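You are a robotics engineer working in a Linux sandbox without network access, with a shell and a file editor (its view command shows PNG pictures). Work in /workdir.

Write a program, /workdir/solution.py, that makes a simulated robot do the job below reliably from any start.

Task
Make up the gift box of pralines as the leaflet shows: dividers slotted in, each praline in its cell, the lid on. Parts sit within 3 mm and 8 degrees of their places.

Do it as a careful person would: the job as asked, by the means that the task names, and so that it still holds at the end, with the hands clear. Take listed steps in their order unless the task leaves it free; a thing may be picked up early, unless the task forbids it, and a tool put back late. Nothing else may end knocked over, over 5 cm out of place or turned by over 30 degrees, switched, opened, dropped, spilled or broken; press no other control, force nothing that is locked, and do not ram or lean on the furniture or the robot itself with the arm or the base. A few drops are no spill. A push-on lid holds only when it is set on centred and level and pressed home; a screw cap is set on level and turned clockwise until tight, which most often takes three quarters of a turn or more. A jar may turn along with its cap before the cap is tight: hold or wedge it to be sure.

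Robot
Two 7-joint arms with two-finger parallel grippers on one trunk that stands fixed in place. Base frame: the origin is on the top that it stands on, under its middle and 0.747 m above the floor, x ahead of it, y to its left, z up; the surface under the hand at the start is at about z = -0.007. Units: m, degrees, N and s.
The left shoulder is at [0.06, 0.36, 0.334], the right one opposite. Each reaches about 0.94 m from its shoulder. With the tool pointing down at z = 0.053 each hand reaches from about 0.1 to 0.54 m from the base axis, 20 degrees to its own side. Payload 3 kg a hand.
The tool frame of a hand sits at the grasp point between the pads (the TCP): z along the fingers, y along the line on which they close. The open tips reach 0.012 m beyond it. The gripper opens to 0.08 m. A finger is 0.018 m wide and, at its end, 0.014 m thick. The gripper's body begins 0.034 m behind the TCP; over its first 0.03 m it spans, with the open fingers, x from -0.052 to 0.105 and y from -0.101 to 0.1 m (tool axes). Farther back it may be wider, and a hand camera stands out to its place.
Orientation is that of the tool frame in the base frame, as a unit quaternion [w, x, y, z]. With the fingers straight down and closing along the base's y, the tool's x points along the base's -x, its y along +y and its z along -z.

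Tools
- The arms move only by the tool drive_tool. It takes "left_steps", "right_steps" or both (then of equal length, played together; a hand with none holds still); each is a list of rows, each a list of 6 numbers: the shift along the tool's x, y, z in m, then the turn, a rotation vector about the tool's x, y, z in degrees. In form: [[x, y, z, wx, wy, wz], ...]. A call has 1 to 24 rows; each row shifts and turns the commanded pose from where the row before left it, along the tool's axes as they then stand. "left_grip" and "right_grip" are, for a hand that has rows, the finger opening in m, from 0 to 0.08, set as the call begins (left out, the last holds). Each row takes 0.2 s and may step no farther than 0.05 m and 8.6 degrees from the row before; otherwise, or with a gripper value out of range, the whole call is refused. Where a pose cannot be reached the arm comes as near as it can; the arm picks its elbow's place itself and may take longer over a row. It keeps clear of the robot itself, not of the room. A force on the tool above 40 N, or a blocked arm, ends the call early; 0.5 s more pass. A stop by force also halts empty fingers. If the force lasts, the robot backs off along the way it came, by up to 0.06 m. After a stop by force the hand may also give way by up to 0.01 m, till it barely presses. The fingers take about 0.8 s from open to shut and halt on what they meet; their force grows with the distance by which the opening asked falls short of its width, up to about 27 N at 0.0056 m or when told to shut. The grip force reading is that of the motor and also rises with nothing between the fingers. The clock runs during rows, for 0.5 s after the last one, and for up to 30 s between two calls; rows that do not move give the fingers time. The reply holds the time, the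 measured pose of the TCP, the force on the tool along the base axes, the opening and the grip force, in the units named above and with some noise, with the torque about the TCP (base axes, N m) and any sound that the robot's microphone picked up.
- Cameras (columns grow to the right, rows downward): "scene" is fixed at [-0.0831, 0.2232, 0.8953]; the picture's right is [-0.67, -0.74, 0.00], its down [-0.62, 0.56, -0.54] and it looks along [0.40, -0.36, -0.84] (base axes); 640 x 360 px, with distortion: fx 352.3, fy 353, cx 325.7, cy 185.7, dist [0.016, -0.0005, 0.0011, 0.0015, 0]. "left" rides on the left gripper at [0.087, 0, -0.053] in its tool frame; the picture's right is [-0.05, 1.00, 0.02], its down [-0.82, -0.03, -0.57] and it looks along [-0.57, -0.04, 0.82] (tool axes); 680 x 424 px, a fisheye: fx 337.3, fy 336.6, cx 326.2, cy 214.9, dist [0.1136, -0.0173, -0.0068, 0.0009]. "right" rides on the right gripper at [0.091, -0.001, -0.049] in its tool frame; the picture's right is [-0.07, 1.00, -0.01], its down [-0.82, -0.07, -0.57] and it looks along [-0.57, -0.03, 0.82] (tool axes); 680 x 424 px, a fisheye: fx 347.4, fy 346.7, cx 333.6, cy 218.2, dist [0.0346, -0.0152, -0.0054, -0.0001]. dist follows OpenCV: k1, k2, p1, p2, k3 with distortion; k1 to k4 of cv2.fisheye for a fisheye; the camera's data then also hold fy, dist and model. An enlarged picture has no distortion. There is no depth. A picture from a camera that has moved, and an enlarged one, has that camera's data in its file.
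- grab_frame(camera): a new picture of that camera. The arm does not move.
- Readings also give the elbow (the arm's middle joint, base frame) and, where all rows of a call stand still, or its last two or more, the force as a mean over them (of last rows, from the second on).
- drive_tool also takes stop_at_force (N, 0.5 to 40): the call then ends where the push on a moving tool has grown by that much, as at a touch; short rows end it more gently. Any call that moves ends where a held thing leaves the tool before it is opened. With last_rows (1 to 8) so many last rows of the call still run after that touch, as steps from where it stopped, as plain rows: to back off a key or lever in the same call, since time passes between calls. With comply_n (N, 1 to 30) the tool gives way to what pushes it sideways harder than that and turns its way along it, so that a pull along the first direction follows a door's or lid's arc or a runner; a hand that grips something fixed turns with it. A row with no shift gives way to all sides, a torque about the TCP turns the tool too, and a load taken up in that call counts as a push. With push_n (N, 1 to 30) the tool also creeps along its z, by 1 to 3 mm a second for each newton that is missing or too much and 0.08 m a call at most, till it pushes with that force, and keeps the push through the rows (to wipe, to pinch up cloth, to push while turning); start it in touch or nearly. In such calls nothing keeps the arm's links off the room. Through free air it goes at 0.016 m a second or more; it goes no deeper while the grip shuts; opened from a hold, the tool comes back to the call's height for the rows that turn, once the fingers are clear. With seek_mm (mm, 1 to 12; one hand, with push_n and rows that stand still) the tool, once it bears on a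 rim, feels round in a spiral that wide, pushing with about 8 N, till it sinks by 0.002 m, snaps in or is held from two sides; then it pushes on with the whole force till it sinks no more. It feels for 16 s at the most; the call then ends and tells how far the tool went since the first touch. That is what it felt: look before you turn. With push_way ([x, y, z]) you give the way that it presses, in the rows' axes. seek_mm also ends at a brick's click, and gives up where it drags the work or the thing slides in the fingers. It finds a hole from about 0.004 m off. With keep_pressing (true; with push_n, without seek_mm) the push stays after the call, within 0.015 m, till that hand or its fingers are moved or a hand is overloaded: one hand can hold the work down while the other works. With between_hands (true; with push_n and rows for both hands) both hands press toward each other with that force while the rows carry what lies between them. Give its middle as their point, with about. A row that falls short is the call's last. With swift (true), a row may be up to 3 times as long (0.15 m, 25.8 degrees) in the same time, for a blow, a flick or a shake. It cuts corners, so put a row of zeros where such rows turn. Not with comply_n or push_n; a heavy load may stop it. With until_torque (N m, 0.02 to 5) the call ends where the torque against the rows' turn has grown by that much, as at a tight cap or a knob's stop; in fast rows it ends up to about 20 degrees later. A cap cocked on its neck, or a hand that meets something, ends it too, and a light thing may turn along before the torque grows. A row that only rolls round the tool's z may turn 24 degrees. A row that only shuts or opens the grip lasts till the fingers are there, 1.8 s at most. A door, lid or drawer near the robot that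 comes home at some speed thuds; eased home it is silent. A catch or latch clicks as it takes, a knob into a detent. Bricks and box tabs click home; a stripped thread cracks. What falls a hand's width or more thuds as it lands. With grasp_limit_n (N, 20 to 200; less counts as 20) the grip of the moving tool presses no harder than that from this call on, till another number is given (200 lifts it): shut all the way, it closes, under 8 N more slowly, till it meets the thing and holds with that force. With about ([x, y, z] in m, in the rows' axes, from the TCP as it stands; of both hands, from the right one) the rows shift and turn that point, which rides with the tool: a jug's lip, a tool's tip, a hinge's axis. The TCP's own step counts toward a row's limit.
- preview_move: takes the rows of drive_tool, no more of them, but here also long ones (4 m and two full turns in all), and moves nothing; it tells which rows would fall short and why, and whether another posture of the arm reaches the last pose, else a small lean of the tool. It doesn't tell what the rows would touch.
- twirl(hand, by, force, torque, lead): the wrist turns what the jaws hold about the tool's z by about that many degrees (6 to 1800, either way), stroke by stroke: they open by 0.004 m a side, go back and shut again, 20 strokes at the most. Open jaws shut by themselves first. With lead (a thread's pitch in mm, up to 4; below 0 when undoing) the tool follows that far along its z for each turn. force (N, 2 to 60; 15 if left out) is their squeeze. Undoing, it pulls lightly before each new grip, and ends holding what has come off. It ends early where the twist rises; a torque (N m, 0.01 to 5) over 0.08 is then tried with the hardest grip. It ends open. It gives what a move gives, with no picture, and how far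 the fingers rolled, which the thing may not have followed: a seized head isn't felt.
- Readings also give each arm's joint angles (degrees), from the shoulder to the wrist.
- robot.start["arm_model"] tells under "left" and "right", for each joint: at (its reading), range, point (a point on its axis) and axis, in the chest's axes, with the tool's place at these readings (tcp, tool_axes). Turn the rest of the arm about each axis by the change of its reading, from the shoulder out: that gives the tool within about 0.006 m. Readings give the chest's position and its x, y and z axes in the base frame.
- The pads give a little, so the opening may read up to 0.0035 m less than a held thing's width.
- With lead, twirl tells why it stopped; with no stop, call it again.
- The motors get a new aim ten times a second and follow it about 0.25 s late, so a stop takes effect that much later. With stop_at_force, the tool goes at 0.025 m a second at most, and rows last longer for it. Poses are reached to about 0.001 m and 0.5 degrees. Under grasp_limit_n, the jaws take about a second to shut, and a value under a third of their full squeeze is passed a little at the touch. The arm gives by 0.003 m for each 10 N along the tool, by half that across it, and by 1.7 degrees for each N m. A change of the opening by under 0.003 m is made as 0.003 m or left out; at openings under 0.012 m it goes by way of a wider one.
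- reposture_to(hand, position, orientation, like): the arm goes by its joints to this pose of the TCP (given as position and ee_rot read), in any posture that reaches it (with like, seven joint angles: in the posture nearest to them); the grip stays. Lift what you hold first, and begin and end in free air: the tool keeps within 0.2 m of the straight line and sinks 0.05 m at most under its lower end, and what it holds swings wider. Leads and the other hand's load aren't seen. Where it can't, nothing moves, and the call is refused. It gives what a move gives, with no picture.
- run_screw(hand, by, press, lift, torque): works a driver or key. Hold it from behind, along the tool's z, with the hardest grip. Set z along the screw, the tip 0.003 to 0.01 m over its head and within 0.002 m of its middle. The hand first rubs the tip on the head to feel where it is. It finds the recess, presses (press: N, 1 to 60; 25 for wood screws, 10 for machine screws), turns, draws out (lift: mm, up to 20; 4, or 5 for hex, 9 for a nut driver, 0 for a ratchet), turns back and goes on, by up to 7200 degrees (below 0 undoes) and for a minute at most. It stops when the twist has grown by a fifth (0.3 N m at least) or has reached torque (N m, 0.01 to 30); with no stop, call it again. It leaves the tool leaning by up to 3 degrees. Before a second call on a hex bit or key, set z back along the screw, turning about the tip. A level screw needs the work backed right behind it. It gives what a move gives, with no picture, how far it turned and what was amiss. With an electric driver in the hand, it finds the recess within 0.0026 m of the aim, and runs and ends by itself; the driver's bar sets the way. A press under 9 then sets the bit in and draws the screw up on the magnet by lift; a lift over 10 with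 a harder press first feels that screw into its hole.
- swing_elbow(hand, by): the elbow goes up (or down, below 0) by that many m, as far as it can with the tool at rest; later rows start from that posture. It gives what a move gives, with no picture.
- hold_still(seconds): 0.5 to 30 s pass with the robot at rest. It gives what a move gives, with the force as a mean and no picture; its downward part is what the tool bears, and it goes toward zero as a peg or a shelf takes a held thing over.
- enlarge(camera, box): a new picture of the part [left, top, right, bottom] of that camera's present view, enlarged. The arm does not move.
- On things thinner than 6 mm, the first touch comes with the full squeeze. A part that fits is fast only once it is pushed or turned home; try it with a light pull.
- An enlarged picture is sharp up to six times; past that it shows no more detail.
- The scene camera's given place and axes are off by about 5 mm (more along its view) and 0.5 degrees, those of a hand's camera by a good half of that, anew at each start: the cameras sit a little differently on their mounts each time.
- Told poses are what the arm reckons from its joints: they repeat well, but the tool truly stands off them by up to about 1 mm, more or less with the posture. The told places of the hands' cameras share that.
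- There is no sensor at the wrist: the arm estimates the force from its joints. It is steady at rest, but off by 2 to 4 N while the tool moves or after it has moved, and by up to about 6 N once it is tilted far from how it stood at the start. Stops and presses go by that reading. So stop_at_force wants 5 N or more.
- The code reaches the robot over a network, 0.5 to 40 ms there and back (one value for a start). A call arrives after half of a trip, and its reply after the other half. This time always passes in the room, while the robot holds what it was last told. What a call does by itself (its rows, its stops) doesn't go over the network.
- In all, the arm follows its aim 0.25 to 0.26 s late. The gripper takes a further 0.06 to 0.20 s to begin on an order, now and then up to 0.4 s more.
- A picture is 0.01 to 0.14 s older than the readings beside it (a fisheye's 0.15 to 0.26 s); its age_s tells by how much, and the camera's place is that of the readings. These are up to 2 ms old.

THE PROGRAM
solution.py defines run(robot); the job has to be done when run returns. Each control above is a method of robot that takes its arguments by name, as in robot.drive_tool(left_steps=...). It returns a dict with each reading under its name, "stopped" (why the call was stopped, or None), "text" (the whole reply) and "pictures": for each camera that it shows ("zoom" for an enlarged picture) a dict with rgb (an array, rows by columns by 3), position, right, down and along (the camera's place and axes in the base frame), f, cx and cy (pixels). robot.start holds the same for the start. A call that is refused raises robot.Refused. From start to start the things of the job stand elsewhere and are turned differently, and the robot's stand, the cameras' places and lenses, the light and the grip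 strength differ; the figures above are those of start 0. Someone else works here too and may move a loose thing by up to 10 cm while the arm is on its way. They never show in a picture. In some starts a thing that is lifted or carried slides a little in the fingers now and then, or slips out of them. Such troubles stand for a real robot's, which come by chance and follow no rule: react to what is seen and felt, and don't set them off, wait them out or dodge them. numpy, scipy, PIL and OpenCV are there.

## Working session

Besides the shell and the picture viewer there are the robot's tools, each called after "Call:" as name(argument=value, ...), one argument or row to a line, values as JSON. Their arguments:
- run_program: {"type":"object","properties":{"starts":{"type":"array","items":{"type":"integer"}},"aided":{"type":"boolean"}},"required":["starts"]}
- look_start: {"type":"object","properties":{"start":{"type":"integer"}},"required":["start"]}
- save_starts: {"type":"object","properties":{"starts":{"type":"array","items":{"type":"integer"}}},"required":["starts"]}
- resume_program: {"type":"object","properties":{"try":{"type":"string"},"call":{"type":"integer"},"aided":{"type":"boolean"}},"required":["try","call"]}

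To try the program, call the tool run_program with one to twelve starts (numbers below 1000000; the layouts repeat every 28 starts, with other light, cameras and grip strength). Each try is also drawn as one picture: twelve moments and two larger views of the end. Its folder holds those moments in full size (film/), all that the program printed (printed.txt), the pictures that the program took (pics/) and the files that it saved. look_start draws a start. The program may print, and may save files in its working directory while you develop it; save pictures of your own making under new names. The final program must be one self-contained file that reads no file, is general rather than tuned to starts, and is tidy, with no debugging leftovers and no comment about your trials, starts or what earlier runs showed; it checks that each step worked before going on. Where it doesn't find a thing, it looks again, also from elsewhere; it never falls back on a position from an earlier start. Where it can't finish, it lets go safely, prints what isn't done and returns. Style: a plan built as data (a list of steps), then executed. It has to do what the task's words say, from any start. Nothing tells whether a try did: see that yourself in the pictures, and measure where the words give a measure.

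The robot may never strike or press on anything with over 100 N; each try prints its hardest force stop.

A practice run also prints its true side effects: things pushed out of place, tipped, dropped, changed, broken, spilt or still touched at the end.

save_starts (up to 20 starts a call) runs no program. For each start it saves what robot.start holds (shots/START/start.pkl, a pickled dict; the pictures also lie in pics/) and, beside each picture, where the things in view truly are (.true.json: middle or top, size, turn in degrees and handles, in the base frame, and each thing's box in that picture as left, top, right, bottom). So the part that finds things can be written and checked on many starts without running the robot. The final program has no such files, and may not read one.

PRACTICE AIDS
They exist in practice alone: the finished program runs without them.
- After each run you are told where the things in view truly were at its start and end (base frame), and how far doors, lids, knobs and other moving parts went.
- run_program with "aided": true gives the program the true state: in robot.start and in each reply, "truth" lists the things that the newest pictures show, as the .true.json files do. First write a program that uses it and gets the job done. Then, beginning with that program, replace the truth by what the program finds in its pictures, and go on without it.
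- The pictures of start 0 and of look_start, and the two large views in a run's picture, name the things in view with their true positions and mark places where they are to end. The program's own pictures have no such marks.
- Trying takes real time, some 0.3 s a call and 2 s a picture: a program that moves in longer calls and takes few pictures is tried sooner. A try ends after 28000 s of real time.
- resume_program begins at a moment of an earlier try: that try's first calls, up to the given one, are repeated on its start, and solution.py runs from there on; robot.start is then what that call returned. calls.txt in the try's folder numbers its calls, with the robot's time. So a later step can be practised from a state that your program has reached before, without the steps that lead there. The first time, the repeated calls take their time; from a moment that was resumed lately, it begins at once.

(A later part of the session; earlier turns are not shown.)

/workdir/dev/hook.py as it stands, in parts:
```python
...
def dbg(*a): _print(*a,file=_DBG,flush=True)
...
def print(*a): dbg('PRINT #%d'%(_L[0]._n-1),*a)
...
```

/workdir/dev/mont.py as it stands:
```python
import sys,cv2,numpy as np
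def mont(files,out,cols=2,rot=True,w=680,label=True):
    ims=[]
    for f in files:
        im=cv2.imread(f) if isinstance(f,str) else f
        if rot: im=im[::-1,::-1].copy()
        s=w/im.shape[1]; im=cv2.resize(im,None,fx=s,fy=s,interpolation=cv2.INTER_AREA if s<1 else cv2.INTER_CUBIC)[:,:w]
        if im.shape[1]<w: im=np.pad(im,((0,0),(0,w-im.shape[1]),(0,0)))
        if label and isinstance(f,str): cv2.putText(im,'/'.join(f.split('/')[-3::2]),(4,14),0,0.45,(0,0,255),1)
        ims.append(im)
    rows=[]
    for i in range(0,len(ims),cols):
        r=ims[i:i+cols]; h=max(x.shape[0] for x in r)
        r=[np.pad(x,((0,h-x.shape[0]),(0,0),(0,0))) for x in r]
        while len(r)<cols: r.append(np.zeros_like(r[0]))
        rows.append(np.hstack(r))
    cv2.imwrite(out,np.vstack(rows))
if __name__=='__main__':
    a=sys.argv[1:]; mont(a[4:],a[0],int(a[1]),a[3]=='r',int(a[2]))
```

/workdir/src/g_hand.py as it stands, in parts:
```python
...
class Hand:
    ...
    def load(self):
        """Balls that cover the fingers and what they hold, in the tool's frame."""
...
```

```bash
cd /workdir; cat src/i_job.py; cat dev/hook.py dev/log.py
```

```text
# ---------------------------------------------------------------- keeping track of the work

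HIGH, RISE = 0.38, 0.045
REST = np.array([-35.0, -25, 0, 140, 0, 65, -35])
ALONG_PADS = np.array([1, 0, 1, 0, 1, 0])
LEANS = (0, 12, -10, 22, -18, 32, 42)
AHEAD, LEFT, RIGHT = (0.35, 0.08), (0.38, 0.36), (0.3, -0.25)
LOOKOUTS = (AHEAD, LEFT, RIGHT, (0.55, 0.2), (0.45, -0.4), (0.3, 0.55), (0.25, -0.5), (0.55, -0.1))


class Part:
    def __init__(self, name, pose, scale):
        self.name, self.kind, self.pose, self.body = name, KINDS[name], pose, KINDS[name].body * scale


def level(pose):
    return flat(*pose[:3, 3], yaw_of(pose))


class Bench:
    """The two hands, and where the things were last seen."""

    def __init__(self, robot):
        self.hands = [Hand(robot, side) for side in ("left", "right")]
        self.hand = self.hands[0]
        self.table, self.scale = 0.0, 1.0
        self.box = self.rack = self.leaflet = None
        self.tray, self.drawn = RIGHT, set()
        self.loose, self.racked, self.done = [], dict.fromkeys(range(len(RACK_SEATS))), []

    def sized(self, pose):
        return frame(pose[:3, 3] * self.scale, pose[:3, :3])

    def seat(self, step):
        return self.sized(flat(*step.seat))

    def other(self, hand):
        return self.hands[hand is self.hands[0]]

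    def room(self, hand):
        blocks = [(part.pose, body) for part in self.loose for body in [part.body] + [BOW * self.scale] * (part.name == "lid")]
        if self.box is not None:
            blocks.append((self.box, block(131, 51, 0, 30) * self.scale))
            blocks += [(self.box @ self.seat(step), body * self.scale) for step in self.done if step.name == "lid" for body in (LID, BOW)]
        if self.leaflet is not None:
            blocks.append((self.leaflet.pose @ LEAFLET_FACE, LEAFLET * self.leaflet.scale * [1.02, 1.02, 35]))
        return Room(hand.side, self.other(hand).posture if hand is self.hand else REST, self.table, blocks, hand.balked)

    def take_up(self, hand):
        """Work with this hand from now on; the other one goes out of the way."""
        if hand is not self.hand:
            self.hand.travel(REST, self.room(self.hand))
            self.hand = hand
        if hand.mount is hand.told_mount and hand.held is None:
            hand.calibrate()

    def handiest(self, hand, poses, rise):
        """The awkwardness, the posture and the number of the pose that a hand gets over most easily."""
        room, best = self.room(hand), (np.inf, None, None)
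        for k, pose in enumerate(poses):
            q, cost = room.stances(pose, rise)
            cost = cost + length(q - hand.posture) / 100
            if cost.min(initial=np.inf) < best[0]:
                best = cost.min(), q[cost.argmin()], k
        return best

    def go_over(self, poses, rise):
        _, posture, k = self.handiest(self.hand, poses, rise)
        if posture is None:
            raise Setback(f"the {self.hand.side} hand does not reach the place")
        self.hand.travel(posture, self.room(self.hand))
        return k

    def view(self, place, distance, yaws=range(-90, 91, 30), leans=(-3, -15)):
        """A picture of a place, as a rule from nearly straight above it, taken by an empty hand."""
        cameras = [flat(*place[:2], self.table, yaw) @ DOWN @ turned(1, lean) @ turned(2, 90) @ frame((0, 0.15 * distance, -distance))
                   for yaw in yaws for lean in leans]
        options = [(*self.handiest(hand, [camera @ inverse(hand.mount) for camera in cameras], 0), hand)
                   for hand in self.hands if hand.held is None]
        _, posture, _, hand = min(options, key=lambda option: option[0] + (option[3] is not self.hand))
        if posture is None:
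            raise Setback("no camera gets over the place")
        self.take_up(hand)
        hand.travel(posture, self.room(hand))
        hand.grip(0.08)
        shot = hand.look()
        if self.leaflet is not None:
            shot.screens.append((self.leaflet.pose @ LEAFLET_FACE, [LEAFLET * self.leaflet.scale]))
        return shot

    def views(self, *places):
        """Pictures from high up, first of the given places, then all over the table."""
        for place in dict.fromkeys([*(tuple(place[:2]) for place in places), *LOOKOUTS]):
            try:
                yield self.view(place, 0.45), place
            except Setback as setback:
                print(f"a view was left out: {setback}")

    def on_table(self, fit):
        return flat(*fit.pose[:2, 3], self.table, yaw_of(fit.pose))

    def survey(self):
        for hand in self.hands:
            hand.move(raised(hand.pose, max(HIGH - hand.pose[2, 3], 0)))
        self.take_up(self.other(self.hand))
        fits = []
        for y in (-0.17, -0.35, 0.02):
            fits.append(find_leaflet(self.view((0.56, y), 0.58, (0,), (-28, -33)), self.table - 0.005))
            if is_good(fits[-1], 0.53):
                break
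        self.leaflet = best_of(fits)
        self.find_box()
        self.find_dividers()
        self.find_lid()
        self.find_pralines()

    def find_box(self):
        """Find the box; the first time, two views of it also give the things' scale and the table's height."""
        for shot, place in self.views(AHEAD if self.box is None else self.box[:2, 3]):
            fit = find_flat(shot, BOX_STENCIL, box_outline, 0.012, self.table, self.scale, place, 0.25)
            if not is_good(fit, 0.35):
                continue
            heights = []
            for distance in (0.45, 0.22)[self.box is not None:]:
                shot = self.view(fit.pose[:2, 3], distance)
                shot = self.hand.look_closer(shot, carry(fit.pose, corners_of(FLANGE) * fit.scale))
                fit = track(shot, box_shape, level(fit.pose), fit.scale, [0.004, 0.004, 0.01, 0.4, 0.4, 1, 0])
                heights.append((shot.eye[2], (shot.eye[2] - fit.pose[2, 3]) / fit.scale))
            if not is_good(fit, 0.45):
                continue
            if self.box is None:
                self.scale, self.table = np.polyfit(*np.transpose(heights)[::-1], 1)
            about_face = self.box is not None and self.box[:3, 0] @ fit.pose[:3, 0] < 0
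            self.box = self.on_table(fit) @ turned(2, 180 * about_face)
            return
        raise Setback("the box was not found")

    def find_dividers(self):
        seats = list(self.racked)
        for shot, place in self.views(LEFT if self.rack is None else self.rack[:2, 3]):
            fit = find_flat(shot, rack_stencil(seats), rack_shape(seats), 0.014, self.table, self.scale, place, 0.3, True)
            if is_good(fit, 0.42):
                self.loose = [part for part in self.loose if "divider" not in part.name]
                self.rack = self.on_table(fit)
                self.racked = {k: Part("short divider" if k else "long divider", self.rack @ self.sized(RACK_SEATS[k]), self.scale) for k in seats}
                self.loose += self.racked.values()
                return
        raise Setback("the dividers were not found")

    def note_rack(self, pose):
        self.rack = level(pose)
        for k, divider in self.racked.items():
            divider.pose = level(pose @ self.sized(RACK_SEATS[k]))

    def find_lid(self):
        for shot, place in self.views(*[part.pose[:2, 3] for part in self.loose if part.name == "lid"], LEFT):
            fit = find_flat(shot, LID_STENCIL, lid_shape, 0.03, self.table, self.scale, place, 0.33)
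            if is_good(fit, 0.7):
                self.loose = [part for part in self.loose if part.name != "lid"] + [Part("lid", self.on_table(fit), self.scale)]
                return
        raise Setback("the lid was not found")

    def find_pralines(self):
        wanted = {flavour: 2 - [step.name for step in self.done].count(flavour) for flavour in FLAVOURS}
        found = []
        for shot, place in self.views(self.tray, np.add(self.tray, (0.08, -0.08))):
            shot.screens.append((self.box, [block(127, 47, 0, 31) * self.scale]))
            found += find_pralines(shot, self.table + TRAY_FLOOR, self.scale, place, 0.33)
            pralines = []
            for _, flavour, pose in sorted(found, key=lambda entry: -entry[0]):
                if ([part.name for part in pralines].count(flavour) < wanted[flavour]
                        and all(apart(pose, part.pose)[0] > 0.018 for part in pralines)):
                    pralines.append(Part(flavour, pose, self.scale))
            self.loose = [part for part in self.loose if part.name not in FLAVOURS] + pralines
            if len(pralines) == sum(wanted.values()):
                self.tray = np.median([part.pose[:2, 3] for part in pralines], 0)
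                return


# ---------------------------------------------------------------- carrying the plan out

class Job(Bench):
    def hold(self, along, tips, lean):
        """The tool's pose in the frame of a part that it holds across its length."""
        tool = DOWN @ turned(1, lean) @ frame((0, 0, -6 * MM))
        lowest = carry(tool, np.array([[5, 0, 12.4], [9, 0, 9.5], [-5, 0, 12.4], [-9, 0, 9.5]]) * MM)[:, 2].min()
        return frame((along * MM * self.scale, 0, tips * MM * self.scale - lowest)) @ tool

    def finger_room(self, part, tool, others):
        """How far the open fingers stay from the pralines round a part."""
        middles = [pose[:3, 3] + [0, 0, 0.02] for pose in others if apart(pose, part.pose)[0] > 0.015]
        local = np.abs(carry(inverse(tool), np.reshape(middles, (-1, 3))))
        beyond = np.abs(local[:, :2] - [0, part.kind.gape * self.scale / 2 + 0.007]) - [0.009, 0.007]
        return length(np.maximum(beyond, 0)).min(initial=1) - 0.013 * self.scale

    def choose(self, step):
        """The handiest way to do a step: the part, the hand, its pose in the part's frame and its posture."""
        kind, seat = KINDS[step.name], self.box @ self.seat(step)
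        pralines = [part.pose for part in self.loose if part.name in FLAVOURS]
        options = sorted(((abs(lean) / 12 + 0.4 * k + 0.5 * (hand is not self.hand), hand, self.hold(*hold, lean))
                          for hand in self.hands for lean in LEANS for k, hold in enumerate(kind.holds)), key=lambda option: option[0])
        least, best = np.inf, None
        for penalty, hand, hold in options:
            if penalty + 1.5 > least:
                break
            room = self.room(hand)
            ends, end_cost = map(np.concatenate, zip(*(room.stances(seat @ turned(2, kind.turns[0] + turn) @ hold, RISE) for turn in kind.seat_turns)))
            if penalty + end_cost.min(initial=np.inf) + 1.5 >= least:
                continue
            for part, turn in itertools.product([part for part in self.loose if part.name == step.name], kind.turns):
                grasp = turned(2, turn) @ hold
                crowding = max(0.007 - self.finger_room(part, part.pose @ grasp, pralines), 0) / 0.002
                q, cost = room.stances(part.pose @ grasp, RISE)
                cost += penalty + crowding ** 2 + length(q - hand.posture) / 250 + (end_cost + length(q[:, None] - ends) / 120).min(1)
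                if cost.min(initial=np.inf) < least:
                    least, best = cost.min(), (part, hand, grasp, q[cost.argmin()])
        if best is None:
            raise Setback(f"no hand reaches both a {step.name} and its place")
        return best

    def leeway(self, pose):
        """The most room, up to what is enough, that a hand can have as it holds a short divider at a pose."""
        kind, best = KINDS["short divider"], 0
        rooms = [Room(hand.side, REST, self.table, []) for hand in self.hands]
        for lean, hold, turn, room in itertools.product(LEANS, kind.holds, kind.turns, rooms):
            if best < 0.012:
                best = room.gaps(room.stances(pose @ turned(2, turn) @ self.hold(*hold, lean), RISE)[0]).min(1).max(initial=best)
        return min(best, 0.012)

    def make_room(self, name, carrier, seats):
        """Where the rack or the box stands too near the robot, draw it away, once, by the divider held in it."""
        def merit(shift):
            return min(self.leeway(carrier @ frame((shift, 0, 0)) @ self.sized(seat)) for seat in seats) - 0.05 * abs(shift)

        if name in self.drawn or not seats or merit(0) > 0.007:
            return carrier
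        self.drawn.add(name)
        shift = frame(max((0.025, -0.025, 0.04, -0.04), key=merit) * carrier[:3, 0])
        self.hand.move(shift @ self.hand.aim, pace=0.003, stop_at_force=10)
        return shift @ carrier

    def see_part(self, shot, part):
        """Bring a loose part's pose up to date; False if it is not where it was."""
        if part in self.racked.values():
            fit = track(shot, rack_shape(list(self.racked)), self.rack, self.scale, [0.003, 0.003, 0.001, 0.3, 0.3, 1, 0])
            if fit.score < 0.45:
                return False
            self.note_rack(fit.pose)
            return True
        fit = track(shot, part.kind.shape, part.pose, self.scale, [0.003, 0.003, 0.0007, 0.3, 0.3, 0 if part.name in FLAVOURS else 1, 0])
        if fit.score < 0.5:
            return False
        part.pose = level(fit.pose)
        return True

    def see_held(self, shot):
        """Measure how the part lies in the hand; it can only have slid along the pads."""
        hand = self.hand
        shape = moved(hand.held.kind.shape, frame(inverse(hand.grasp)[:3, 3] / self.scale, hand.grasp[:3, :3].T))
        slide = nudge(step_of(hand.in_hand @ hand.grasp) * ALONG_PADS)
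        fit = track(shot, shape, shot.tool @ slide, self.scale, [0.001, 0.0003, 0.0007, 0.1, 0.4, 0.2, 0])
        hand.in_hand = (inverse(shot.tool) @ fit.pose if fit.score > 0.4 else slide) @ inverse(hand.grasp)

    def contents(self, box):
        return [(box @ self.seat(step), [KINDS[step.name].body * self.scale]) for step in self.done]

    def see_box(self, shot, screen):
        fit = track(shot, box_shape, self.box, self.scale, [0.002, 0.002, 0.001, 0.3, 0.3, 1, 0], [*self.contents(self.box), screen])
        if fit.score < 0.45:
            raise Setback("the box is not where it was")
        self.box = level(fit.pose)
        return fit.pose

    def pick(self, step):
        part, hand, grasp, posture = self.choose(step)
        self.take_up(hand)
        hand.grip(part.kind.gape * self.scale)
        hand.travel(posture, self.room(hand))
        for rise in (RISE, 0.02):
            hand.move(raised(part.pose @ grasp, rise))
            if not self.see_part(hand.look(), part):
                raise Setback(f"the {part.name} is not where it was")
        hand.move(part.pose @ grasp, pace=0.005, stop_at_force=7)
        if apart(hand.pose, part.pose @ grasp)[0] > 0.003:
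            raise Setback(f"the fingers met something over the {part.name}")
        if part.name in FLAVOURS:
            hand.pinch(part.kind.width * self.scale)
        else:
            hand.grip(0)
        if not hand.is_holding() or abs(hand.opening - part.kind.width) > 0.001 + 0.2 * part.kind.width:
            raise Setback(f"the fingers missed the {part.name}")
        self.loose.remove(part)
        self.racked = {k: divider for k, divider in self.racked.items() if divider is not part}
        hand.held, hand.grasp = part, turned(2, part.kind.turns[0] + 180 - yaw_of(grasp)) @ grasp
        hand.in_hand = inverse(hand.pose) @ part.pose @ grasp @ inverse(hand.grasp)
        if part.name == "short divider":
            self.note_rack(self.make_room("rack", self.rack, [RACK_SEATS[k] for k in (1, 5) if k in self.racked]))
        hand.move(raised(hand.aim, RISE), pace=0.01)
        self.see_held(hand.look())

    def way_in(self, part):
        """A part's poses in its seat's frame as it goes in. A divider's near end goes in first, up to the wall."""
        rim = (RIM - FLOOR) * self.scale
        if "divider" not in part.name:
            return [frame((0, 0, rim + 0.006)), frame((0, 0, -0.001 * (part.name == "lid")))]
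        heel, up = frame((part.body[0, 0], 0, 0)), 7 if part.name == "short divider" else 3.5
        return [frame((shift * MM, 0, height)) @ heel @ turned(1, -lean) @ inverse(heel) for shift, height, lean in (
            (2.2, rim + 0.005, up), (2.2, rim - 0.005, up), (2, rim - 0.005, up), (-0.5, rim - 0.005, up),
            (-1, rim - 0.005, 0), (-0.5, -0.001, 0))]

    def place(self, step):
        hand, part = self.hand, self.hand.held
        seats = [self.seat(step) @ turned(2, turn) for turn in part.kind.seat_turns]
        seat = seats[self.go_over([self.box @ seat @ inverse(hand.in_hand) for seat in seats], RISE)]
        box, way = self.box, self.way_in(part)
        for pose in (frame((0, 0, RISE)), way[0]):
            hand.move(box @ seat @ pose @ inverse(hand.in_hand), pace=0.01)
            shot = hand.look()
            self.see_held(shot)
            box = self.see_box(shot, (shot.tool @ hand.in_hand, [part.body]))
        hand.move(*(box @ seat @ pose @ inverse(hand.in_hand) for pose in way), pace=0.002, stop_at_force=7)
        if not hand.is_holding():
            raise Setback(f"the {part.name} slipped out")
        if (inverse(box @ seat) @ hand.pose @ hand.in_hand)[2, 3] > 0.004:
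            raise Setback(f"the {part.name} did not go down into its place")
        if step.name == "long divider":
            self.box = self.make_room("box", self.box, [flat(x * CELL, 0, FLOOR, 90) for x in (-2, 2)])
        hand.grip(hand.opening + 0.01)
        hand.held = None
        hand.move(raised(hand.aim, RISE), pace=0.01)
        self.verify(step, seat)
        self.done.append(step)

    def verify(self, step, seat):
        kind = KINDS[step.name]
        shot = self.hand.look() if step.name in FLAVOURS else self.view(carry(self.box @ seat, (0, 0.08, 0)), 0.22)
        box = self.box if step.name == "lid" else self.see_box(shot, (self.box @ seat, [kind.body * self.scale]))
        track(shot, kind.shape, box @ seat, self.scale, [0.001, 0.001, 0.001, 0.5, 0.5, 0.5, 0], self.contents(box) + [(box, BOX_SIDES * self.scale)] * (step.name != "lid"))

    def recover(self, step):
        """Get the hand clear and look anew at what a step needs."""
        hand = self.hand
        hand.pause()
        if hand.held is not None and not hand.is_holding():
            hand.held = None
            self.dropped(step)
        if hand.held is None:
            hand.grip(hand.opening + 0.008)
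        hand.move(raised(hand.aim, RISE), pace=0.01)
        self.find_box()
        if hand.held is None:
            (self.find_pralines if step.name in FLAVOURS else self.find_lid if step.name == "lid" else self.find_dividers)()

    def carry_out(self, step):
        for attempt in range(3):
            try:
                if attempt:
                    self.recover(step)
                holders = [hand for hand in self.hands if hand.held is not None]
                if holders:
                    self.take_up(holders[0])
                else:
                    self.pick(step)
                return self.place(step)
            except Setback as setback:
                print(f"{step.name}: {setback}")
        raise Setback("gave up")


def run(robot):
    job = Job(robot)
    job.survey()
    for step in make_plan():
        job.carry_out(step)


# ======== dev hooks
import pickle, time, traceback
_DBG=open('dbg.txt','w')
_print=print
def dbg(*a): _print(*a,file=_DBG,flush=True)
def _ps(f): return 'p %s yaw %.2f tilt %s s %.4f score %.2f share %.2f doubt %s'%((f.pose[:3,3]*1000).round(1),yaw_of(f.pose),np.degrees(f.pose[:2,2]).round(2),f.scale,f.score,f.share,(f.doubt*[1e3,1e3,1e3,1,1,1,100]).round(2)[:6])
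np.set_printoptions(suppress=True,linewidth=200,precision=4)
_track,_run,_L=track,run,[None]
def track(shot,shape,pose,scale,slack,screens=()):
    import sys
    f=_track(shot,shape,pose,scale,slack,screens); fr=sys._getframe(1)
    while fr.f_code.co_name in ('<genexpr>','<listcomp>','best_of'): fr=fr.f_back
    who=fr.f_code.co_name
    if not who.startswith('find_') or who=='find_box':
        dbg('   #%d'%(_L[0]._n-1),who,_ps(f) if who!='see_held' else '%s score %.2f'%((step_of(inverse(shot.tool)@f.pose)*[1e3,1e3,1e3,1,1,1]).round(1),f.score))
        with open('fits.pkl','ab') as o: pickle.dump((_L[0]._n-1,who,pose,scale,slack,tuple(f),shot.camera,shot.tool,shot.opening),o)
    return f
def _wrap(cls,name):
    old=getattr(cls,name)
    def new(self,*a,**k):
        dbg('#%d %s %s'%(_L[0]._n,name,' '.join(x.name for x in a if isinstance(x,(Step,Part)))),'cpu %.0f'%time.process_time())
        try: r=old(self,*a,**k)
        except Setback as e:
            dbg('!! #%d %s: %s'%(_L[0]._n-1,name,e)); raise
        if name=='survey': dbg('scale %.4f table %.4f'%(self.scale,self.table),'leaflet',_ps(self.leaflet),[p.name[:2] for p in self.loose])
        if name=='make_room' and apart(r,a[1])[0]>.001: dbg('!! shifted %.3f'%apart(r,a[1])[0])
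        if name=='choose': dbg('   ',r[1].side,r[0].pose[:3,3],'lean %.0f'%np.degrees(np.arcsin(r[2][2,0])),r[3].round())
        return r
    setattr(cls,name,new)
for _n in ('survey','pick','place','choose','recover','find_box','find_dividers','find_lid','find_pralines','stand_up','search_for','regrip','hand_over','make_room'):
    if hasattr(Job,_n): _wrap(Job,_n)
def run(robot):
    _L[0]=robot=Logged(robot)
    try: _run(robot)
    except Exception as e:
        _print('END:',repr(e)[:80]); dbg(traceback.format_exc())
        for c in ('left','right','scene'): robot.grab_frame(camera=c)
        robot.hold_still(seconds=2)
        for c in ('left','right','scene'): robot.grab_frame(camera=c)
    dbg('END cpu %.0f'%time.process_time())
def print(*a): dbg('PRINT #%d'%(_L[0]._n-1),*a)
_is_good=is_good
def is_good(fit,score):
    import sys
    dbg('   #%d'%(_L[0]._n-1),'good?',sys._getframe(1).f_code.co_name,_ps(fit)[:90] if fit.pose is not None else None); return _is_good(fit,score)

class Skip(Exception): pass
def _dropped(self,step):
    dbg('!! DROPPED',step.name,self.hand.pose[:3,3]); p=self.hand.pose[:3,3].copy(); self.hand.move(raised(self.hand.aim,RISE))
    self.view(p,.35); self.view(p+[0,.06,0],.22); raise Skip
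Job.dropped=_dropped
_carry=Job.carry_out
def _carry_out(self,step):
    try: _carry(self,step)
    except Skip: pass
    except Setback:
        dbg('!! GAVE UP',step.name)
        if self.hand.held is not None: raise
Job.carry_out=_carry_out
import pickle
class Logged:
    def __init__(s,robot):
        s._r=robot; s.start=robot.start; s.Refused=robot.Refused; s.log=[]; s._n=0
        s._add('start',{},robot.start)
    def _add(s,name,kw,r):
        r=dict(r); r['pictures']={c:{k:v for k,v in p.items() if k!='rgb'} for c,p in r.get('pictures',{}).items()}
        with open('log.pkl','ab') as f: pickle.dump((s._n,name,kw,r),f)
        s._n+=1
    def __getattr__(s,name):
        def call(**kw):
            try: r=getattr(s._r,name)(**kw)
            except s.Refused as e:
                s._add(name,kw,{'refused':str(e)}); raise
            s._add(name,kw,r); return r
        return call
```

```bash
cd /workdir; cat dev/calls.py dev/ov.py dev/pics.py dev/lib.py
```

```text
"""calls.py run first last : short print of calls"""
from lib import *
run=glob.glob('runs/'+sys.argv[1]+'*')[0]; a,b=int(sys.argv[2]),int(sys.argv[3])
L,P=load(run)
for n,name,kw,r in L:
    if not a<=n<=b: continue
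    if 'refused' in r: print(n,name,'REFUSED',r['refused'][:150]); continue
    if 'left_position' not in r: print(n,name,kw.get('camera')); continue
    s=kw.get('hand') or ('left' if 'left_steps' in kw else 'right')
    rows=np.array(kw.get(s+'_steps',np.zeros((0,6))))
    T=toolpose(r,s)
    print(n,name[:5],s[0],len(rows),(rows.sum(0)*[1e3,1e3,1e3,1,1,1]).round(1) if len(rows) else '',{k[-5:]:round(v,4) for k,v in kw.items() if isinstance(v,(int,float))},'->',(T[:3,3]*1e3).round(1),'F',np.round(r[s+'_force'],0),'o',r[s+'_opening'],(r['stopped'] or '')[:60], np.round(r[s+'_joint angles']) if len(sys.argv)>4 else '')
"""ov.py run cols width x0 y0 x1 y1 calls... : crops with the logged fits drawn -> v/a.png"""
from lib import *
def fits_of(run):
    F=[]
    with open(run+'/fits.pkl','rb') as f:
        while True:
            try: F.append(pickle.load(f))
            except EOFError: return F
def shot_of(B,e): p=B[max(k for k in B if k<=e[0])]; rgb(p); return Shot(p,e[7],inverse(e[7])@e[6],e[8])
def opened(name):
    run=glob.glob('runs/'+name+('*' if len(name)<4 else ''))[0]; L,P=load(run); return L,{p['n']:p for p in P.values()},fits_of(run)
def sheet(ims,cols):
    while len(ims)%cols: ims.append(ims[0]*0)
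    cv2.imwrite('v/a.png',np.vstack([np.hstack(ims[i:i+cols]) for i in range(0,len(ims),cols)]))
def cut(s,fits,w,x0,y0,x1,y1,text=''):
    k=w/(x1-x0); im=overlay(s,fits,k,False)[int(y0*k):int(y0*k)+int((y1-y0)*k),int(x0*k):int(x0*k)+w]
    return label(im[::-1,::-1].copy(),text)
if __name__=='__main__':
    L,B,F=opened(sys.argv[1]); cols,w,x0,y0,x1,y1=map(int,sys.argv[2:8])
    sheet([cut(shot_of(B,[e for e in F if e[0]==n][0]),[Fit(*e[5]) for e in F if e[0]==n],w,x0,y0,x1,y1,n) for n in map(int,sys.argv[8:])],cols)
"""pics.py run cols width x0 y0 x1 y1 calls... : crops of the pictures of these calls -> v/a.png"""
from lib import *
run=glob.glob('runs/'+sys.argv[1]+'*')[0]; cols,w,x0,y0,x1,y1=map(int,sys.argv[2:8])
L,P=load(run); B={p['n']:p for p in P.values()}
ims=[]
for n in map(int,sys.argv[8:]):
    p=B[max(k for k in B if k<=n)] if n>=0 else B[sorted(B)[n]]
    im=rgb(p)[...,::-1]
    if p['cam']!='scene': im=im[y0:y1,x0:x1][::-1,::-1]
    ims.append(label(cv2.resize(im,(w,w*(y1-y0)//(x1-x0)),interpolation=cv2.INTER_AREA if w<x1-x0 else cv2.INTER_CUBIC),p['n']))
while len(ims)%cols: ims.append(ims[0]*0)
cv2.imwrite('v/a.png',np.vstack([np.hstack(ims[i:i+cols]) for i in range(0,len(ims),cols)]))
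import os; os.environ['OMP_NUM_THREADS']=os.environ['OPENBLAS_NUM_THREADS']='1'
import sys,glob,os,pickle,time
sys.path.insert(0,'/workdir/dev')
from off import load, rgb
from mont import mont
from scipy.optimize import least_squares
for _f in sorted(glob.glob('/workdir/src/*.py')): exec(compile(open(_f).read(),_f,'exec'))
np.set_printoptions(suppress=True,linewidth=170,precision=4)
def toolpose(r,side):
    q=r[side+'_ee_rot']; return frame(r[side+'_position'],Rotation.from_quat([*q[1:],q[0]]).as_matrix())
def shot(p,corr=np.eye(4)):
    rgb(p); s=p['cam']; t=toolpose(p['last'],s); return Shot(p,t,corr@inverse(t)@told_camera(p),p['last'][s+'_opening'])
def survey(i):
    L,P=load(glob.glob(f'/workdir/runs/00[678]_start{112+i}')[0]); return list({(t['name'],tuple(t['centre'])):t for e in L for t in e[3].get('truth',[])}.values()),[P[k] for k in sorted(P)]
def tonepic(t):
    return np.clip(np.exp(t@np.linalg.inv(TONES))-25,0,255).astype(np.uint8)[...,::-1].copy()
def label(im,s): cv2.putText(im,str(s),(4,14),0,0.45,(0,0,255),1); return im
def overlay(s,fits,k=2,rot=True):
    im=cv2.resize(np.clip(s.smooth,0,255).astype(np.uint8)[...,::-1],None,fx=k,fy=k,interpolation=cv2.INTER_CUBIC)
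    for f in fits:
        if f.marks is None: continue
        uv=s.pixels(carry(f.pose,f.marks[0]*f.scale))
        for u,w in zip(uv,f.marks[3]): cv2.circle(im,tuple(((u+.5)*k*16-8).astype(int).tolist()),16,(0,255,0) if w>.5 else (255,0,255),-1,cv2.LINE_AA,4)
    return im[::-1,::-1].copy() if rot else im
def ps(f): return 'p %s yaw %.2f tilt %s s %.4f score %.2f doubt %s'%((f.pose[:3,3]*1000).round(1),yaw_of(f.pose),np.degrees(f.pose[:2,2]).round(2),f.scale,f.score,(f.doubt*[1e3,1e3,1e3,1,1,1,100]).round(2))
if os.path.exists('/workdir/v/a.png'): os.remove('/workdir/v/a.png')
def fitdims(views,make,dims,fixed,rounds=3,mirror=(0,1),pw=1.0):
    """views: (shot,pose,scale,slack); dims name->mm, the name starts with its axis"""
    dims=dict(dims); free=[k for k in dims if k not in fixed]
    for it in range(rounds):
        sh=make(dims); fits=[track(s,sh,p,sc,sl) for s,p,sc,sl in views]
        n=len(free); H=np.eye(n)*pw; g=np.zeros(n)
        for (s,p,sc,sl),f in zip(views,fits):
            if f.marks is None: continue
            pts,uv,nr,w=f.marks
            def res(d,m):
                q=pts.copy()
                for k,x in zip(free,d):
                    a='xyz'.index(k[0])
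                    for sg in ((1,-1) if a in mirror else (1,)): q[np.abs(pts[:,a]*1000-sg*dims[k])<1e-6,a]+=sg*x*MM
                return dot(s.pixels(carry(f.pose@nudge(m*np.array(sl)),q*f.scale*(1+m[6]*sl[6])))-uv,nr)
            r=res(np.zeros(n),np.zeros(7))
            A=np.stack([(res(.01*e,np.zeros(7))-r)*100 for e in np.eye(n)],1); B=np.stack([(res(np.zeros(n),.01*e)-r)*100 for e in np.eye(7)],1)
            Wb=B*w[:,None]; Wa=A*w[:,None]; K=np.linalg.inv(B.T@Wb+np.eye(7))
            H+=A.T@Wa-Wa.T@B@K@Wb.T@A; g+=Wa.T@r-Wa.T@B@K@Wb.T@r
        d=-np.linalg.solve(H,g)
        for k,x in zip(free,d): dims[k]+=x
    sd=np.sqrt(np.diag(np.linalg.inv(H)))
    print(' '.join('%s=%.2f(%.2f)'%(k,dims[k],e) for k,e in zip(free,sd)),'score',np.round([f.score for f in fits],2))
    return dims,fits
def back(s,uv,z,pose=np.eye(4)):
    r=least_squares(lambda p: s.pixels(np.r_[p,z])-uv, s.eye[:2]+s.camera[:2,2]*.1); return carry(inverse(pose),np.r_[r.x,z])
```

```bash
cd /workdir; cat > dev/pinches.py <<'E'
from lib import *
for run in sorted(glob.glob('runs/'+sys.argv[1]+'*')):
    L,P=load(run)
    sc=[l for l in open(run+'/dbg.txt') if l.startswith('scale')][0].split()[1]
    print(run,sc,'w',round(24.9*float(sc),2))
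    names={}
    for l in open(run+'/dbg.txt'):
        if ' pick ' in l and l[0]=='#': names[int(l.split()[0][1:])]=l.split()[2]
    for i,(n,name,kw,r) in enumerate(L):
        for s in ('left','right'):
            if all(s+'_grip' in L[j][2] for j in range(i,min(i+3,len(L)))) and i+3<len(L) and .024<kw[s+'_grip']<.03:
                nm=names[max(k for k in names if k<=n)]
                print('  ',n,s[0],nm[:4],' | '.join('%.1f>%.1f %.1fN'%(L[j][2][s+'_grip']*1e3,L[j][3][s+'_opening']*1e3,L[j][3][s+'_finger_force']) for j in range(i+1,i+3)),'then %.1f %.1f'%(L[i+3][3][s+'_opening']*1e3,L[i+3][3][s+'_finger_force']))
E
python dev/pinches.py 026 | head -c 4500
```

```text
runs/026_start13 0.9692 w 24.13
   285 r whit 23.6>23.9 0.0N | 20.5>22.3 4.5N then 22.3 4.3
   317 l whit 23.6>23.9 0.1N | 20.5>22.1 4.2N then 22.1 4.4
   341 l dark 23.6>24.1 0.1N | 20.5>22.1 4.9N then 22.1 5.3
   375 l dark 23.6>24.1 0.0N | 20.5>22.0 5.3N then 22.0 5.0
   423 l pist 23.6>24.1 0.0N | 20.5>22.8 6.9N then 22.8 6.7
   448 l pist 23.6>23.9 0.4N | 20.5>23.0 7.6N then 23.0 7.4
   473 l cher 23.6>23.9 0.0N | 20.5>22.0 4.4N then 22.0 4.2
   530 r cher 23.6>23.2 0.6N | 20.5>22.1 4.5N then 22.1 4.9
   573 l oran 23.6>23.9 0.1N | 20.5>22.4 4.1N then 22.4 3.6
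   605 r oran 23.6>23.5 0.8N | 20.5>22.3 4.4N then 22.3 4.5
   663 l milk 23.6>23.7 0.3N | 20.5>22.3 4.3N then 22.3 4.0
   693 l milk 23.6>23.5 1.2N | 20.5>22.3 4.4N then 22.3 4.1
runs/026_start18 1.0273 w 25.58
   248 l whit 25.0>25.1 0.0N | 22.0>22.8 6.1N then 23.1 6.5
   274 l whit 25.0>25.1 0.0N | 22.0>23.1 5.9N then 23.1 5.3
   304 r dark 25.0>25.4 0.1N | 22.0>23.4 4.9N then 23.4 5.1
   340 r dark 25.0>25.4 0.0N | 22.0>23.1 5.7N then 23.1 6.3
   369 l pist 25.0>25.4 0.1N | 22.0>24.1 11.7N then 24.1 10.7
   394 r pist 25.0>25.1 0.4N | 22.0>23.8 12.4N then 23.8 12.5
   423 l cher 25.0>25.1 0.3N | 22.0>22.8 7.6N then 22.8 7.2
   453 r cher 25.0>25.1 0.5N | 22.0>22.8 7.7N then 22.8 7.5
   503 l oran 25.0>24.8 1.3N | 22.0>23.4 7.0N then 23.4 7.4
   529 l oran 25.0>25.4 0.1N | 22.0>22.8 6.8N then 22.8 5.9
   578 r milk 25.0>25.4 0.0N | 22.0>16.8 20.3N then 22.1 0.1
   623 r milk 25.0>25.4 0.1N | 22.0>22.8 7.9N then 22.8 7.3
   645 r milk 25.0>25.1 0.1N | 22.0>22.8 7.9N then 22.8 7.4
runs/026_start5 1.0479 w 26.09
   242 r whit 25.5>26.1 0.1N | 22.5>23.5 7.6N then 23.5 7.7
   265 r whit 25.5>25.5 0.8N | 22.5>23.8 4.8N then 23.5 7.3
   289 r dark 25.5>25.5 0.1N | 22.5>22.9 2.3N then 23.8 4.6
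   311 r dark 25.5>25.5 0.7N | 22.5>23.8 5.3N then 23.8 5.3
   333 r pist 25.5>25.8 0.9N | 22.5>24.9 13.1N then 24.9 12.5
   367 l pist 25.5>25.8 0.1N | 22.5>24.6 14.0N then 24.6 14.6
   399 r cher 25.5>25.8 0.9N | 22.5>18.8 19.0N then 22.6 0.1
   448 r cher 25.5>25.8 0.2N | 22.5>23.5 5.3N then 23.5 5.4
   531 l oran 25.5>25.8 0.2N | 22.5>23.2 8.5N then 23.5 7.2
   558 r oran 25.5>25.5 1.0N | 22.5>23.5 6.1N then 23.5 5.7
   582 r milk 25.5>25.5 0.8N | 22.5>22.3 3.2N then 22.6 3.5
   605 r milk 25.5>25.5 0.1N | 22.5>23.8 5.1N then 23.8 6.6
runs/026_start9 1.0104 w 25.16
   272 l whit 24.6>25.0 0.0N | 21.6>22.7 8.4N then 22.7 8.3
   295 l whit 24.6>24.6 0.0N | 21.6>22.7 7.5N then 22.7 7.2
   338 l dark 24.6>25.0 0.5N | 21.6>22.7 7.3N then 22.7 7.7
   362 l dark 24.6>25.0 0.0N | 21.6>22.7 7.2N then 22.7 7.9
   384 l pist 24.6>25.0 0.6N | 21.6>23.7 12.6N then 23.7 12.5
   410 l pist 24.6>24.6 0.1N | 21.6>23.4 14.0N then 23.4 13.1
   434 l cher 24.6>24.6 0.4N | 21.6>22.7 7.9N then 22.7 7.4
   466 r cher 24.6>25.0 0.0N | 21.6>23.0 6.1N then 23.0 5.9
   500 l oran 24.6>25.0 0.5N | 21.6>22.7 7.6N then 22.7 7.4
   523 l oran 24.6>25.0 0.5N | 21.6>22.7 6.7N then 22.7 7.6
   546 l milk 24.6>25.0 0.1N | 21.6>22.7 8.2N then 22.7 7.5
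   569 l milk 24.6>25.0 0.1N | 21.6>22.7 8.9N then 22.7 9.5
```

```bash
cd /workdir; for s in 13 5 9 18; do echo == $s; grep '^!!' runs/026_start$s/dbg.txt | cut -c1-110; done | head -c 3500; cat dev/probe_grip2.py
```

```text
== 13
!! shifted 0.025
!! #204 pick: the fingers missed the short divider
!! #224 pick: the short divider is not where it was
!! #274 choose: no hand reaches both a short divider and its place
!! #274 pick: no hand reaches both a short divider and its place
!! GAVE UP short divider
!! #398 pick: the pistachio is not where it was
!! #489 pick: no way was found for the left arm
!! #609 place: no way was found for the right arm
== 5
!! shifted 0.040
!! #116 place: the short divider did not go down into its place
!! #401 pick: the fingers missed the cherry
!! #422 pick: the cherry is not where it was
!! #468 pick: the cherry is not where it was
!! #490 pick: the cherry is not where it was
!! #513 pick: the cherry is not where it was
!! GAVE UP cherry
== 9
!! #78 place: stopped (right hand): the held thing left the tool; the commanded pose is now the measured one
!! DROPPED short divider [0.2388 0.1029 0.0655]
!! #153 pick: the fingers missed the short divider
!! #176 pick: the fingers missed the short divider
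!! #199 pick: the fingers missed the short divider
!! GAVE UP short divider
!! #207 pick: the fingers missed the short divider
!! #230 pick: the fingers missed the short divider
!! #253 pick: the fingers missed the short divider
!! GAVE UP short divider
!! #313 pick: the dark is not where it was
== 18
!! #203 choose: no hand reaches both a short divider and its place
!! #203 pick: no hand reaches both a short divider and its place
!! #217 choose: no hand reaches both a short divider and its place
!! #217 pick: no hand reaches both a short divider and its place
!! #232 choose: no hand reaches both a short divider and its place
!! #232 pick: no hand reaches both a short divider and its place
!! GAVE UP short divider
!! #479 pick: the orange is not where it was
!! #533 place: no way was found for the left arm
!! #580 pick: the fingers missed the milk
!! #600 pick: the milk is not where it was

def run(robot):
    robot=Logged(robot); job=Job(robot); job.survey(); out=open('grip.txt','w')
    for i,step in enumerate(make_plan()[6:18]):
        try:
            part,hand,grasp,posture=job.choose(step); job.take_up(hand); g=part.kind.gape*job.scale; w=part.kind.width*job.scale
            hand.grip(g); hand.travel(posture,job.room(hand))
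            for rise in (RISE,.02):
                hand.move(raised(part.pose@grasp,rise)); job.see_part(hand.look(),part)
            hand.move(part.pose@grasp,pace=.005,stop_at_force=7)
            line='%s %s w%.1f'%(step.name[:3],hand.side[0],w*1e3); sign=1
            for k in ('MMMM','EEEE')[i%2]:
                if k=='E':
                    for d in (3,-.7,-3.7): hand.grip(w+d*MM); line+=' (%.1f/%.0f)'%((hand.opening-w)*1e3,hand.squeeze) if d==-.7 else ''
                else:
                    hand.drive([[0,0,-.0003*sign,0,0,0]],w-2.5*MM); sign=-sign
                line+=' %s%.0f'%(k,hand.squeeze); f=hand.squeeze
                hand.drive([[0,0,-.002,0,0,0]]*2+[[0,0,.002,0,0,0]]*2+[[0]*6]); line+=',%.1f/%.0f'%((hand.opening-w)*1e3,hand.squeeze); f=max(f,hand.squeeze)
                hand.grip(g)
                if f>15 and step.name!='pistachio': break
            print(line,file=out,flush=True)
            hand.move(raised(hand.aim,RISE)); part.name='x'
        except Setback as e: print(e,file=out)
```

```bash
cd /workdir; for f in runs/021*/grip.txt; do echo $f; cat $f | cut -c1-230; done | head -c 4200; sed -n 8,28p dev/probe_grip.py
```

```text
runs/021_start1/grip.txt
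mil r w24.6 D -0.6/1,-0.6/1 B -2.5/7,-2.5/7 A -1.6/4,-1.6/4 C -1.8/4,-1.8/4 E -2.8/7,-2.8/8
mil l w24.6 C -1.6/3,-1.6/3 A -1.8/3,-1.8/4 B -1.3/2,-1.3/2 D -1.0/2,-1.0/1 E -2.7/9,-2.7/9
stopped (right hand): the force on the tool passed its limit at 75 N (the readings are from after the stop); the commanded pose is now the measured one
ora r w24.6 D -0.6/1,-0.6/0 B -7.1/20,-1.8/0
che r w24.6 C -1.8/4,-1.8/4 A -1.8/4,-1.8/4 B -1.5/2,-1.5/2 D -2.2/5,-2.2/5 E -2.5/7,-2.5/7
che r w24.6 A -1.6/3,-1.6/3 C -1.8/3,-1.8/3 D -0.6/1,-0.6/1 B -2.5/6,-2.5/6 E -2.7/7,-2.7/7
pis r w24.6 D -0.6/0,-0.6/0 B -2.3/39,-2.3/39
pis l w24.6 C -1.1/6,-1.1/6 A -1.5/8,-1.5/9 B -1.1/5,-1.1/5 D -0.6/2,-0.6/2 E -1.6/12,-1.6/12
dar l w24.6 A -1.8/4,-1.8/4 C -1.8/4,-1.8/4 D -0.6/0,-0.6/1 B -7.3/18,-1.8/0
dar l w24.6 D -0.6/0,-0.6/1 B -2.3/6,-2.3/6 A -8.1/18,-3.2/0
whi l w24.6 C -3.9/34,-2.8/0
whi l w24.6 A -2.0/3,-2.0/4 C -6.4/2,-2.8/0 D -1.0/0,-1.0/0 B -1.8/0,-1.8/0 E -3.9/0,-3.9/0
runs/021_start9/grip.txt
mil l w25.2 D -1.8/6,-1.8/5 B -5.4/22,-2.2/0
mil l w25.2 C -3.1/0,-2.8/0 A -2.8/0,-2.8/0 B -1.8/0,-1.8/0 D -0.9/0,-0.9/0 E -4.4/6,-4.4/6
ora l w25.2 A -3.4/29,-2.8/0
ora l w25.2 D -1.8/5,-1.8/5 B -5.4/22,-2.2/0
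che l w25.2 C -2.8/1,-2.8/0 A -2.8/0,-2.8/0 B -1.8/0,-1.8/0 D -0.6/0,-0.6/0 E -6.0/0,-5.0/0
no way was found for the left arm
pis l w25.2 D -1.8/31,-1.8/30
pis l w25.2 C -1.2/5,-1.2/5 A -1.2/6,-1.2/6 B -0.9/4,-0.9/4 D -0.9/1,-0.9/1 E -1.8/14,-1.8/14
dar l w25.2 A -2.2/13,-5.4/24
dar l w25.2 D -0.6/0,-0.6/0 B -1.5/3,-1.5/4 A -4.1/27,-2.8/0
whi l w25.2 C -1.5/3,-1.5/4 A -2.2/6,-2.2/6 B -5.0/1,-1.8/0 D -0.6/0,-0.6/0 E -4.7/6,-4.7/6
whi l w25.2 A -2.2/7,-2.2/7 C -1.5/5,-1.5/4 D -1.8/5,-1.8/6 B -5.7/21,-2.2/0
    for i,fl in enumerate(('dark','white','cherry','pistachio','milk','orange')):
        tips,short,limit=modes[(i+rot)%6]
        for part in [p for p in job.loose if p.name==fl]:
            gs=[turned(2,t)@job.hold(0,tips,lean) for t in range(0,360,20) for lean in (0,)]
            rooms=np.array([job.finger_room(part,part.pose@g) for g in gs]); gs=[g for g,r in zip(gs,rooms) if r>=min(0.005,rooms.max())]
            try:
                h.grip(0.038)
                g=gs[job.go_over([part.pose@g for g in gs],RISE)]
                h.move(raised(part.pose@g,0.025)); job.see_part(h.look(),part)
                h.align(part.pose@g,0.7*MM,pace=0.005,stop_at_force=10)
                at=h.pose; rec=[]
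                def note(): r=robot.hold_still(seconds=0.5); rec.append('%.1f/%.0f'%(r['right_opening']*1e3,r['right_finger_force']))
                h.grip(0.0249*job.scale-short*MM if short else 0,grasp_limit_n=limit); note()
                h.move(raised(at,0.04),0.01); note()
                tr=robot.grab_frame(camera='right')['truth']
                z=max(t['centre'][2] for t in tr if 'praline' in t['name'])
                robot.hold_still(seconds=8); note()
                h.move(raised(at,0.0005),0.005); h.grip(0.036); h.move(raised(at,RISE))
                print(i,fl,(tips,short,limit),rec,'rose %.0f'%((z-part.pose[2,3]-0.013)*1e3),file=out,flush=True)
            except Setback as e: print(i,fl,e,file=out,flush=True); h.move(raised(h.pose,0.03))
    print('scale %.3f'%job.scale,file=out,flush=True)
```

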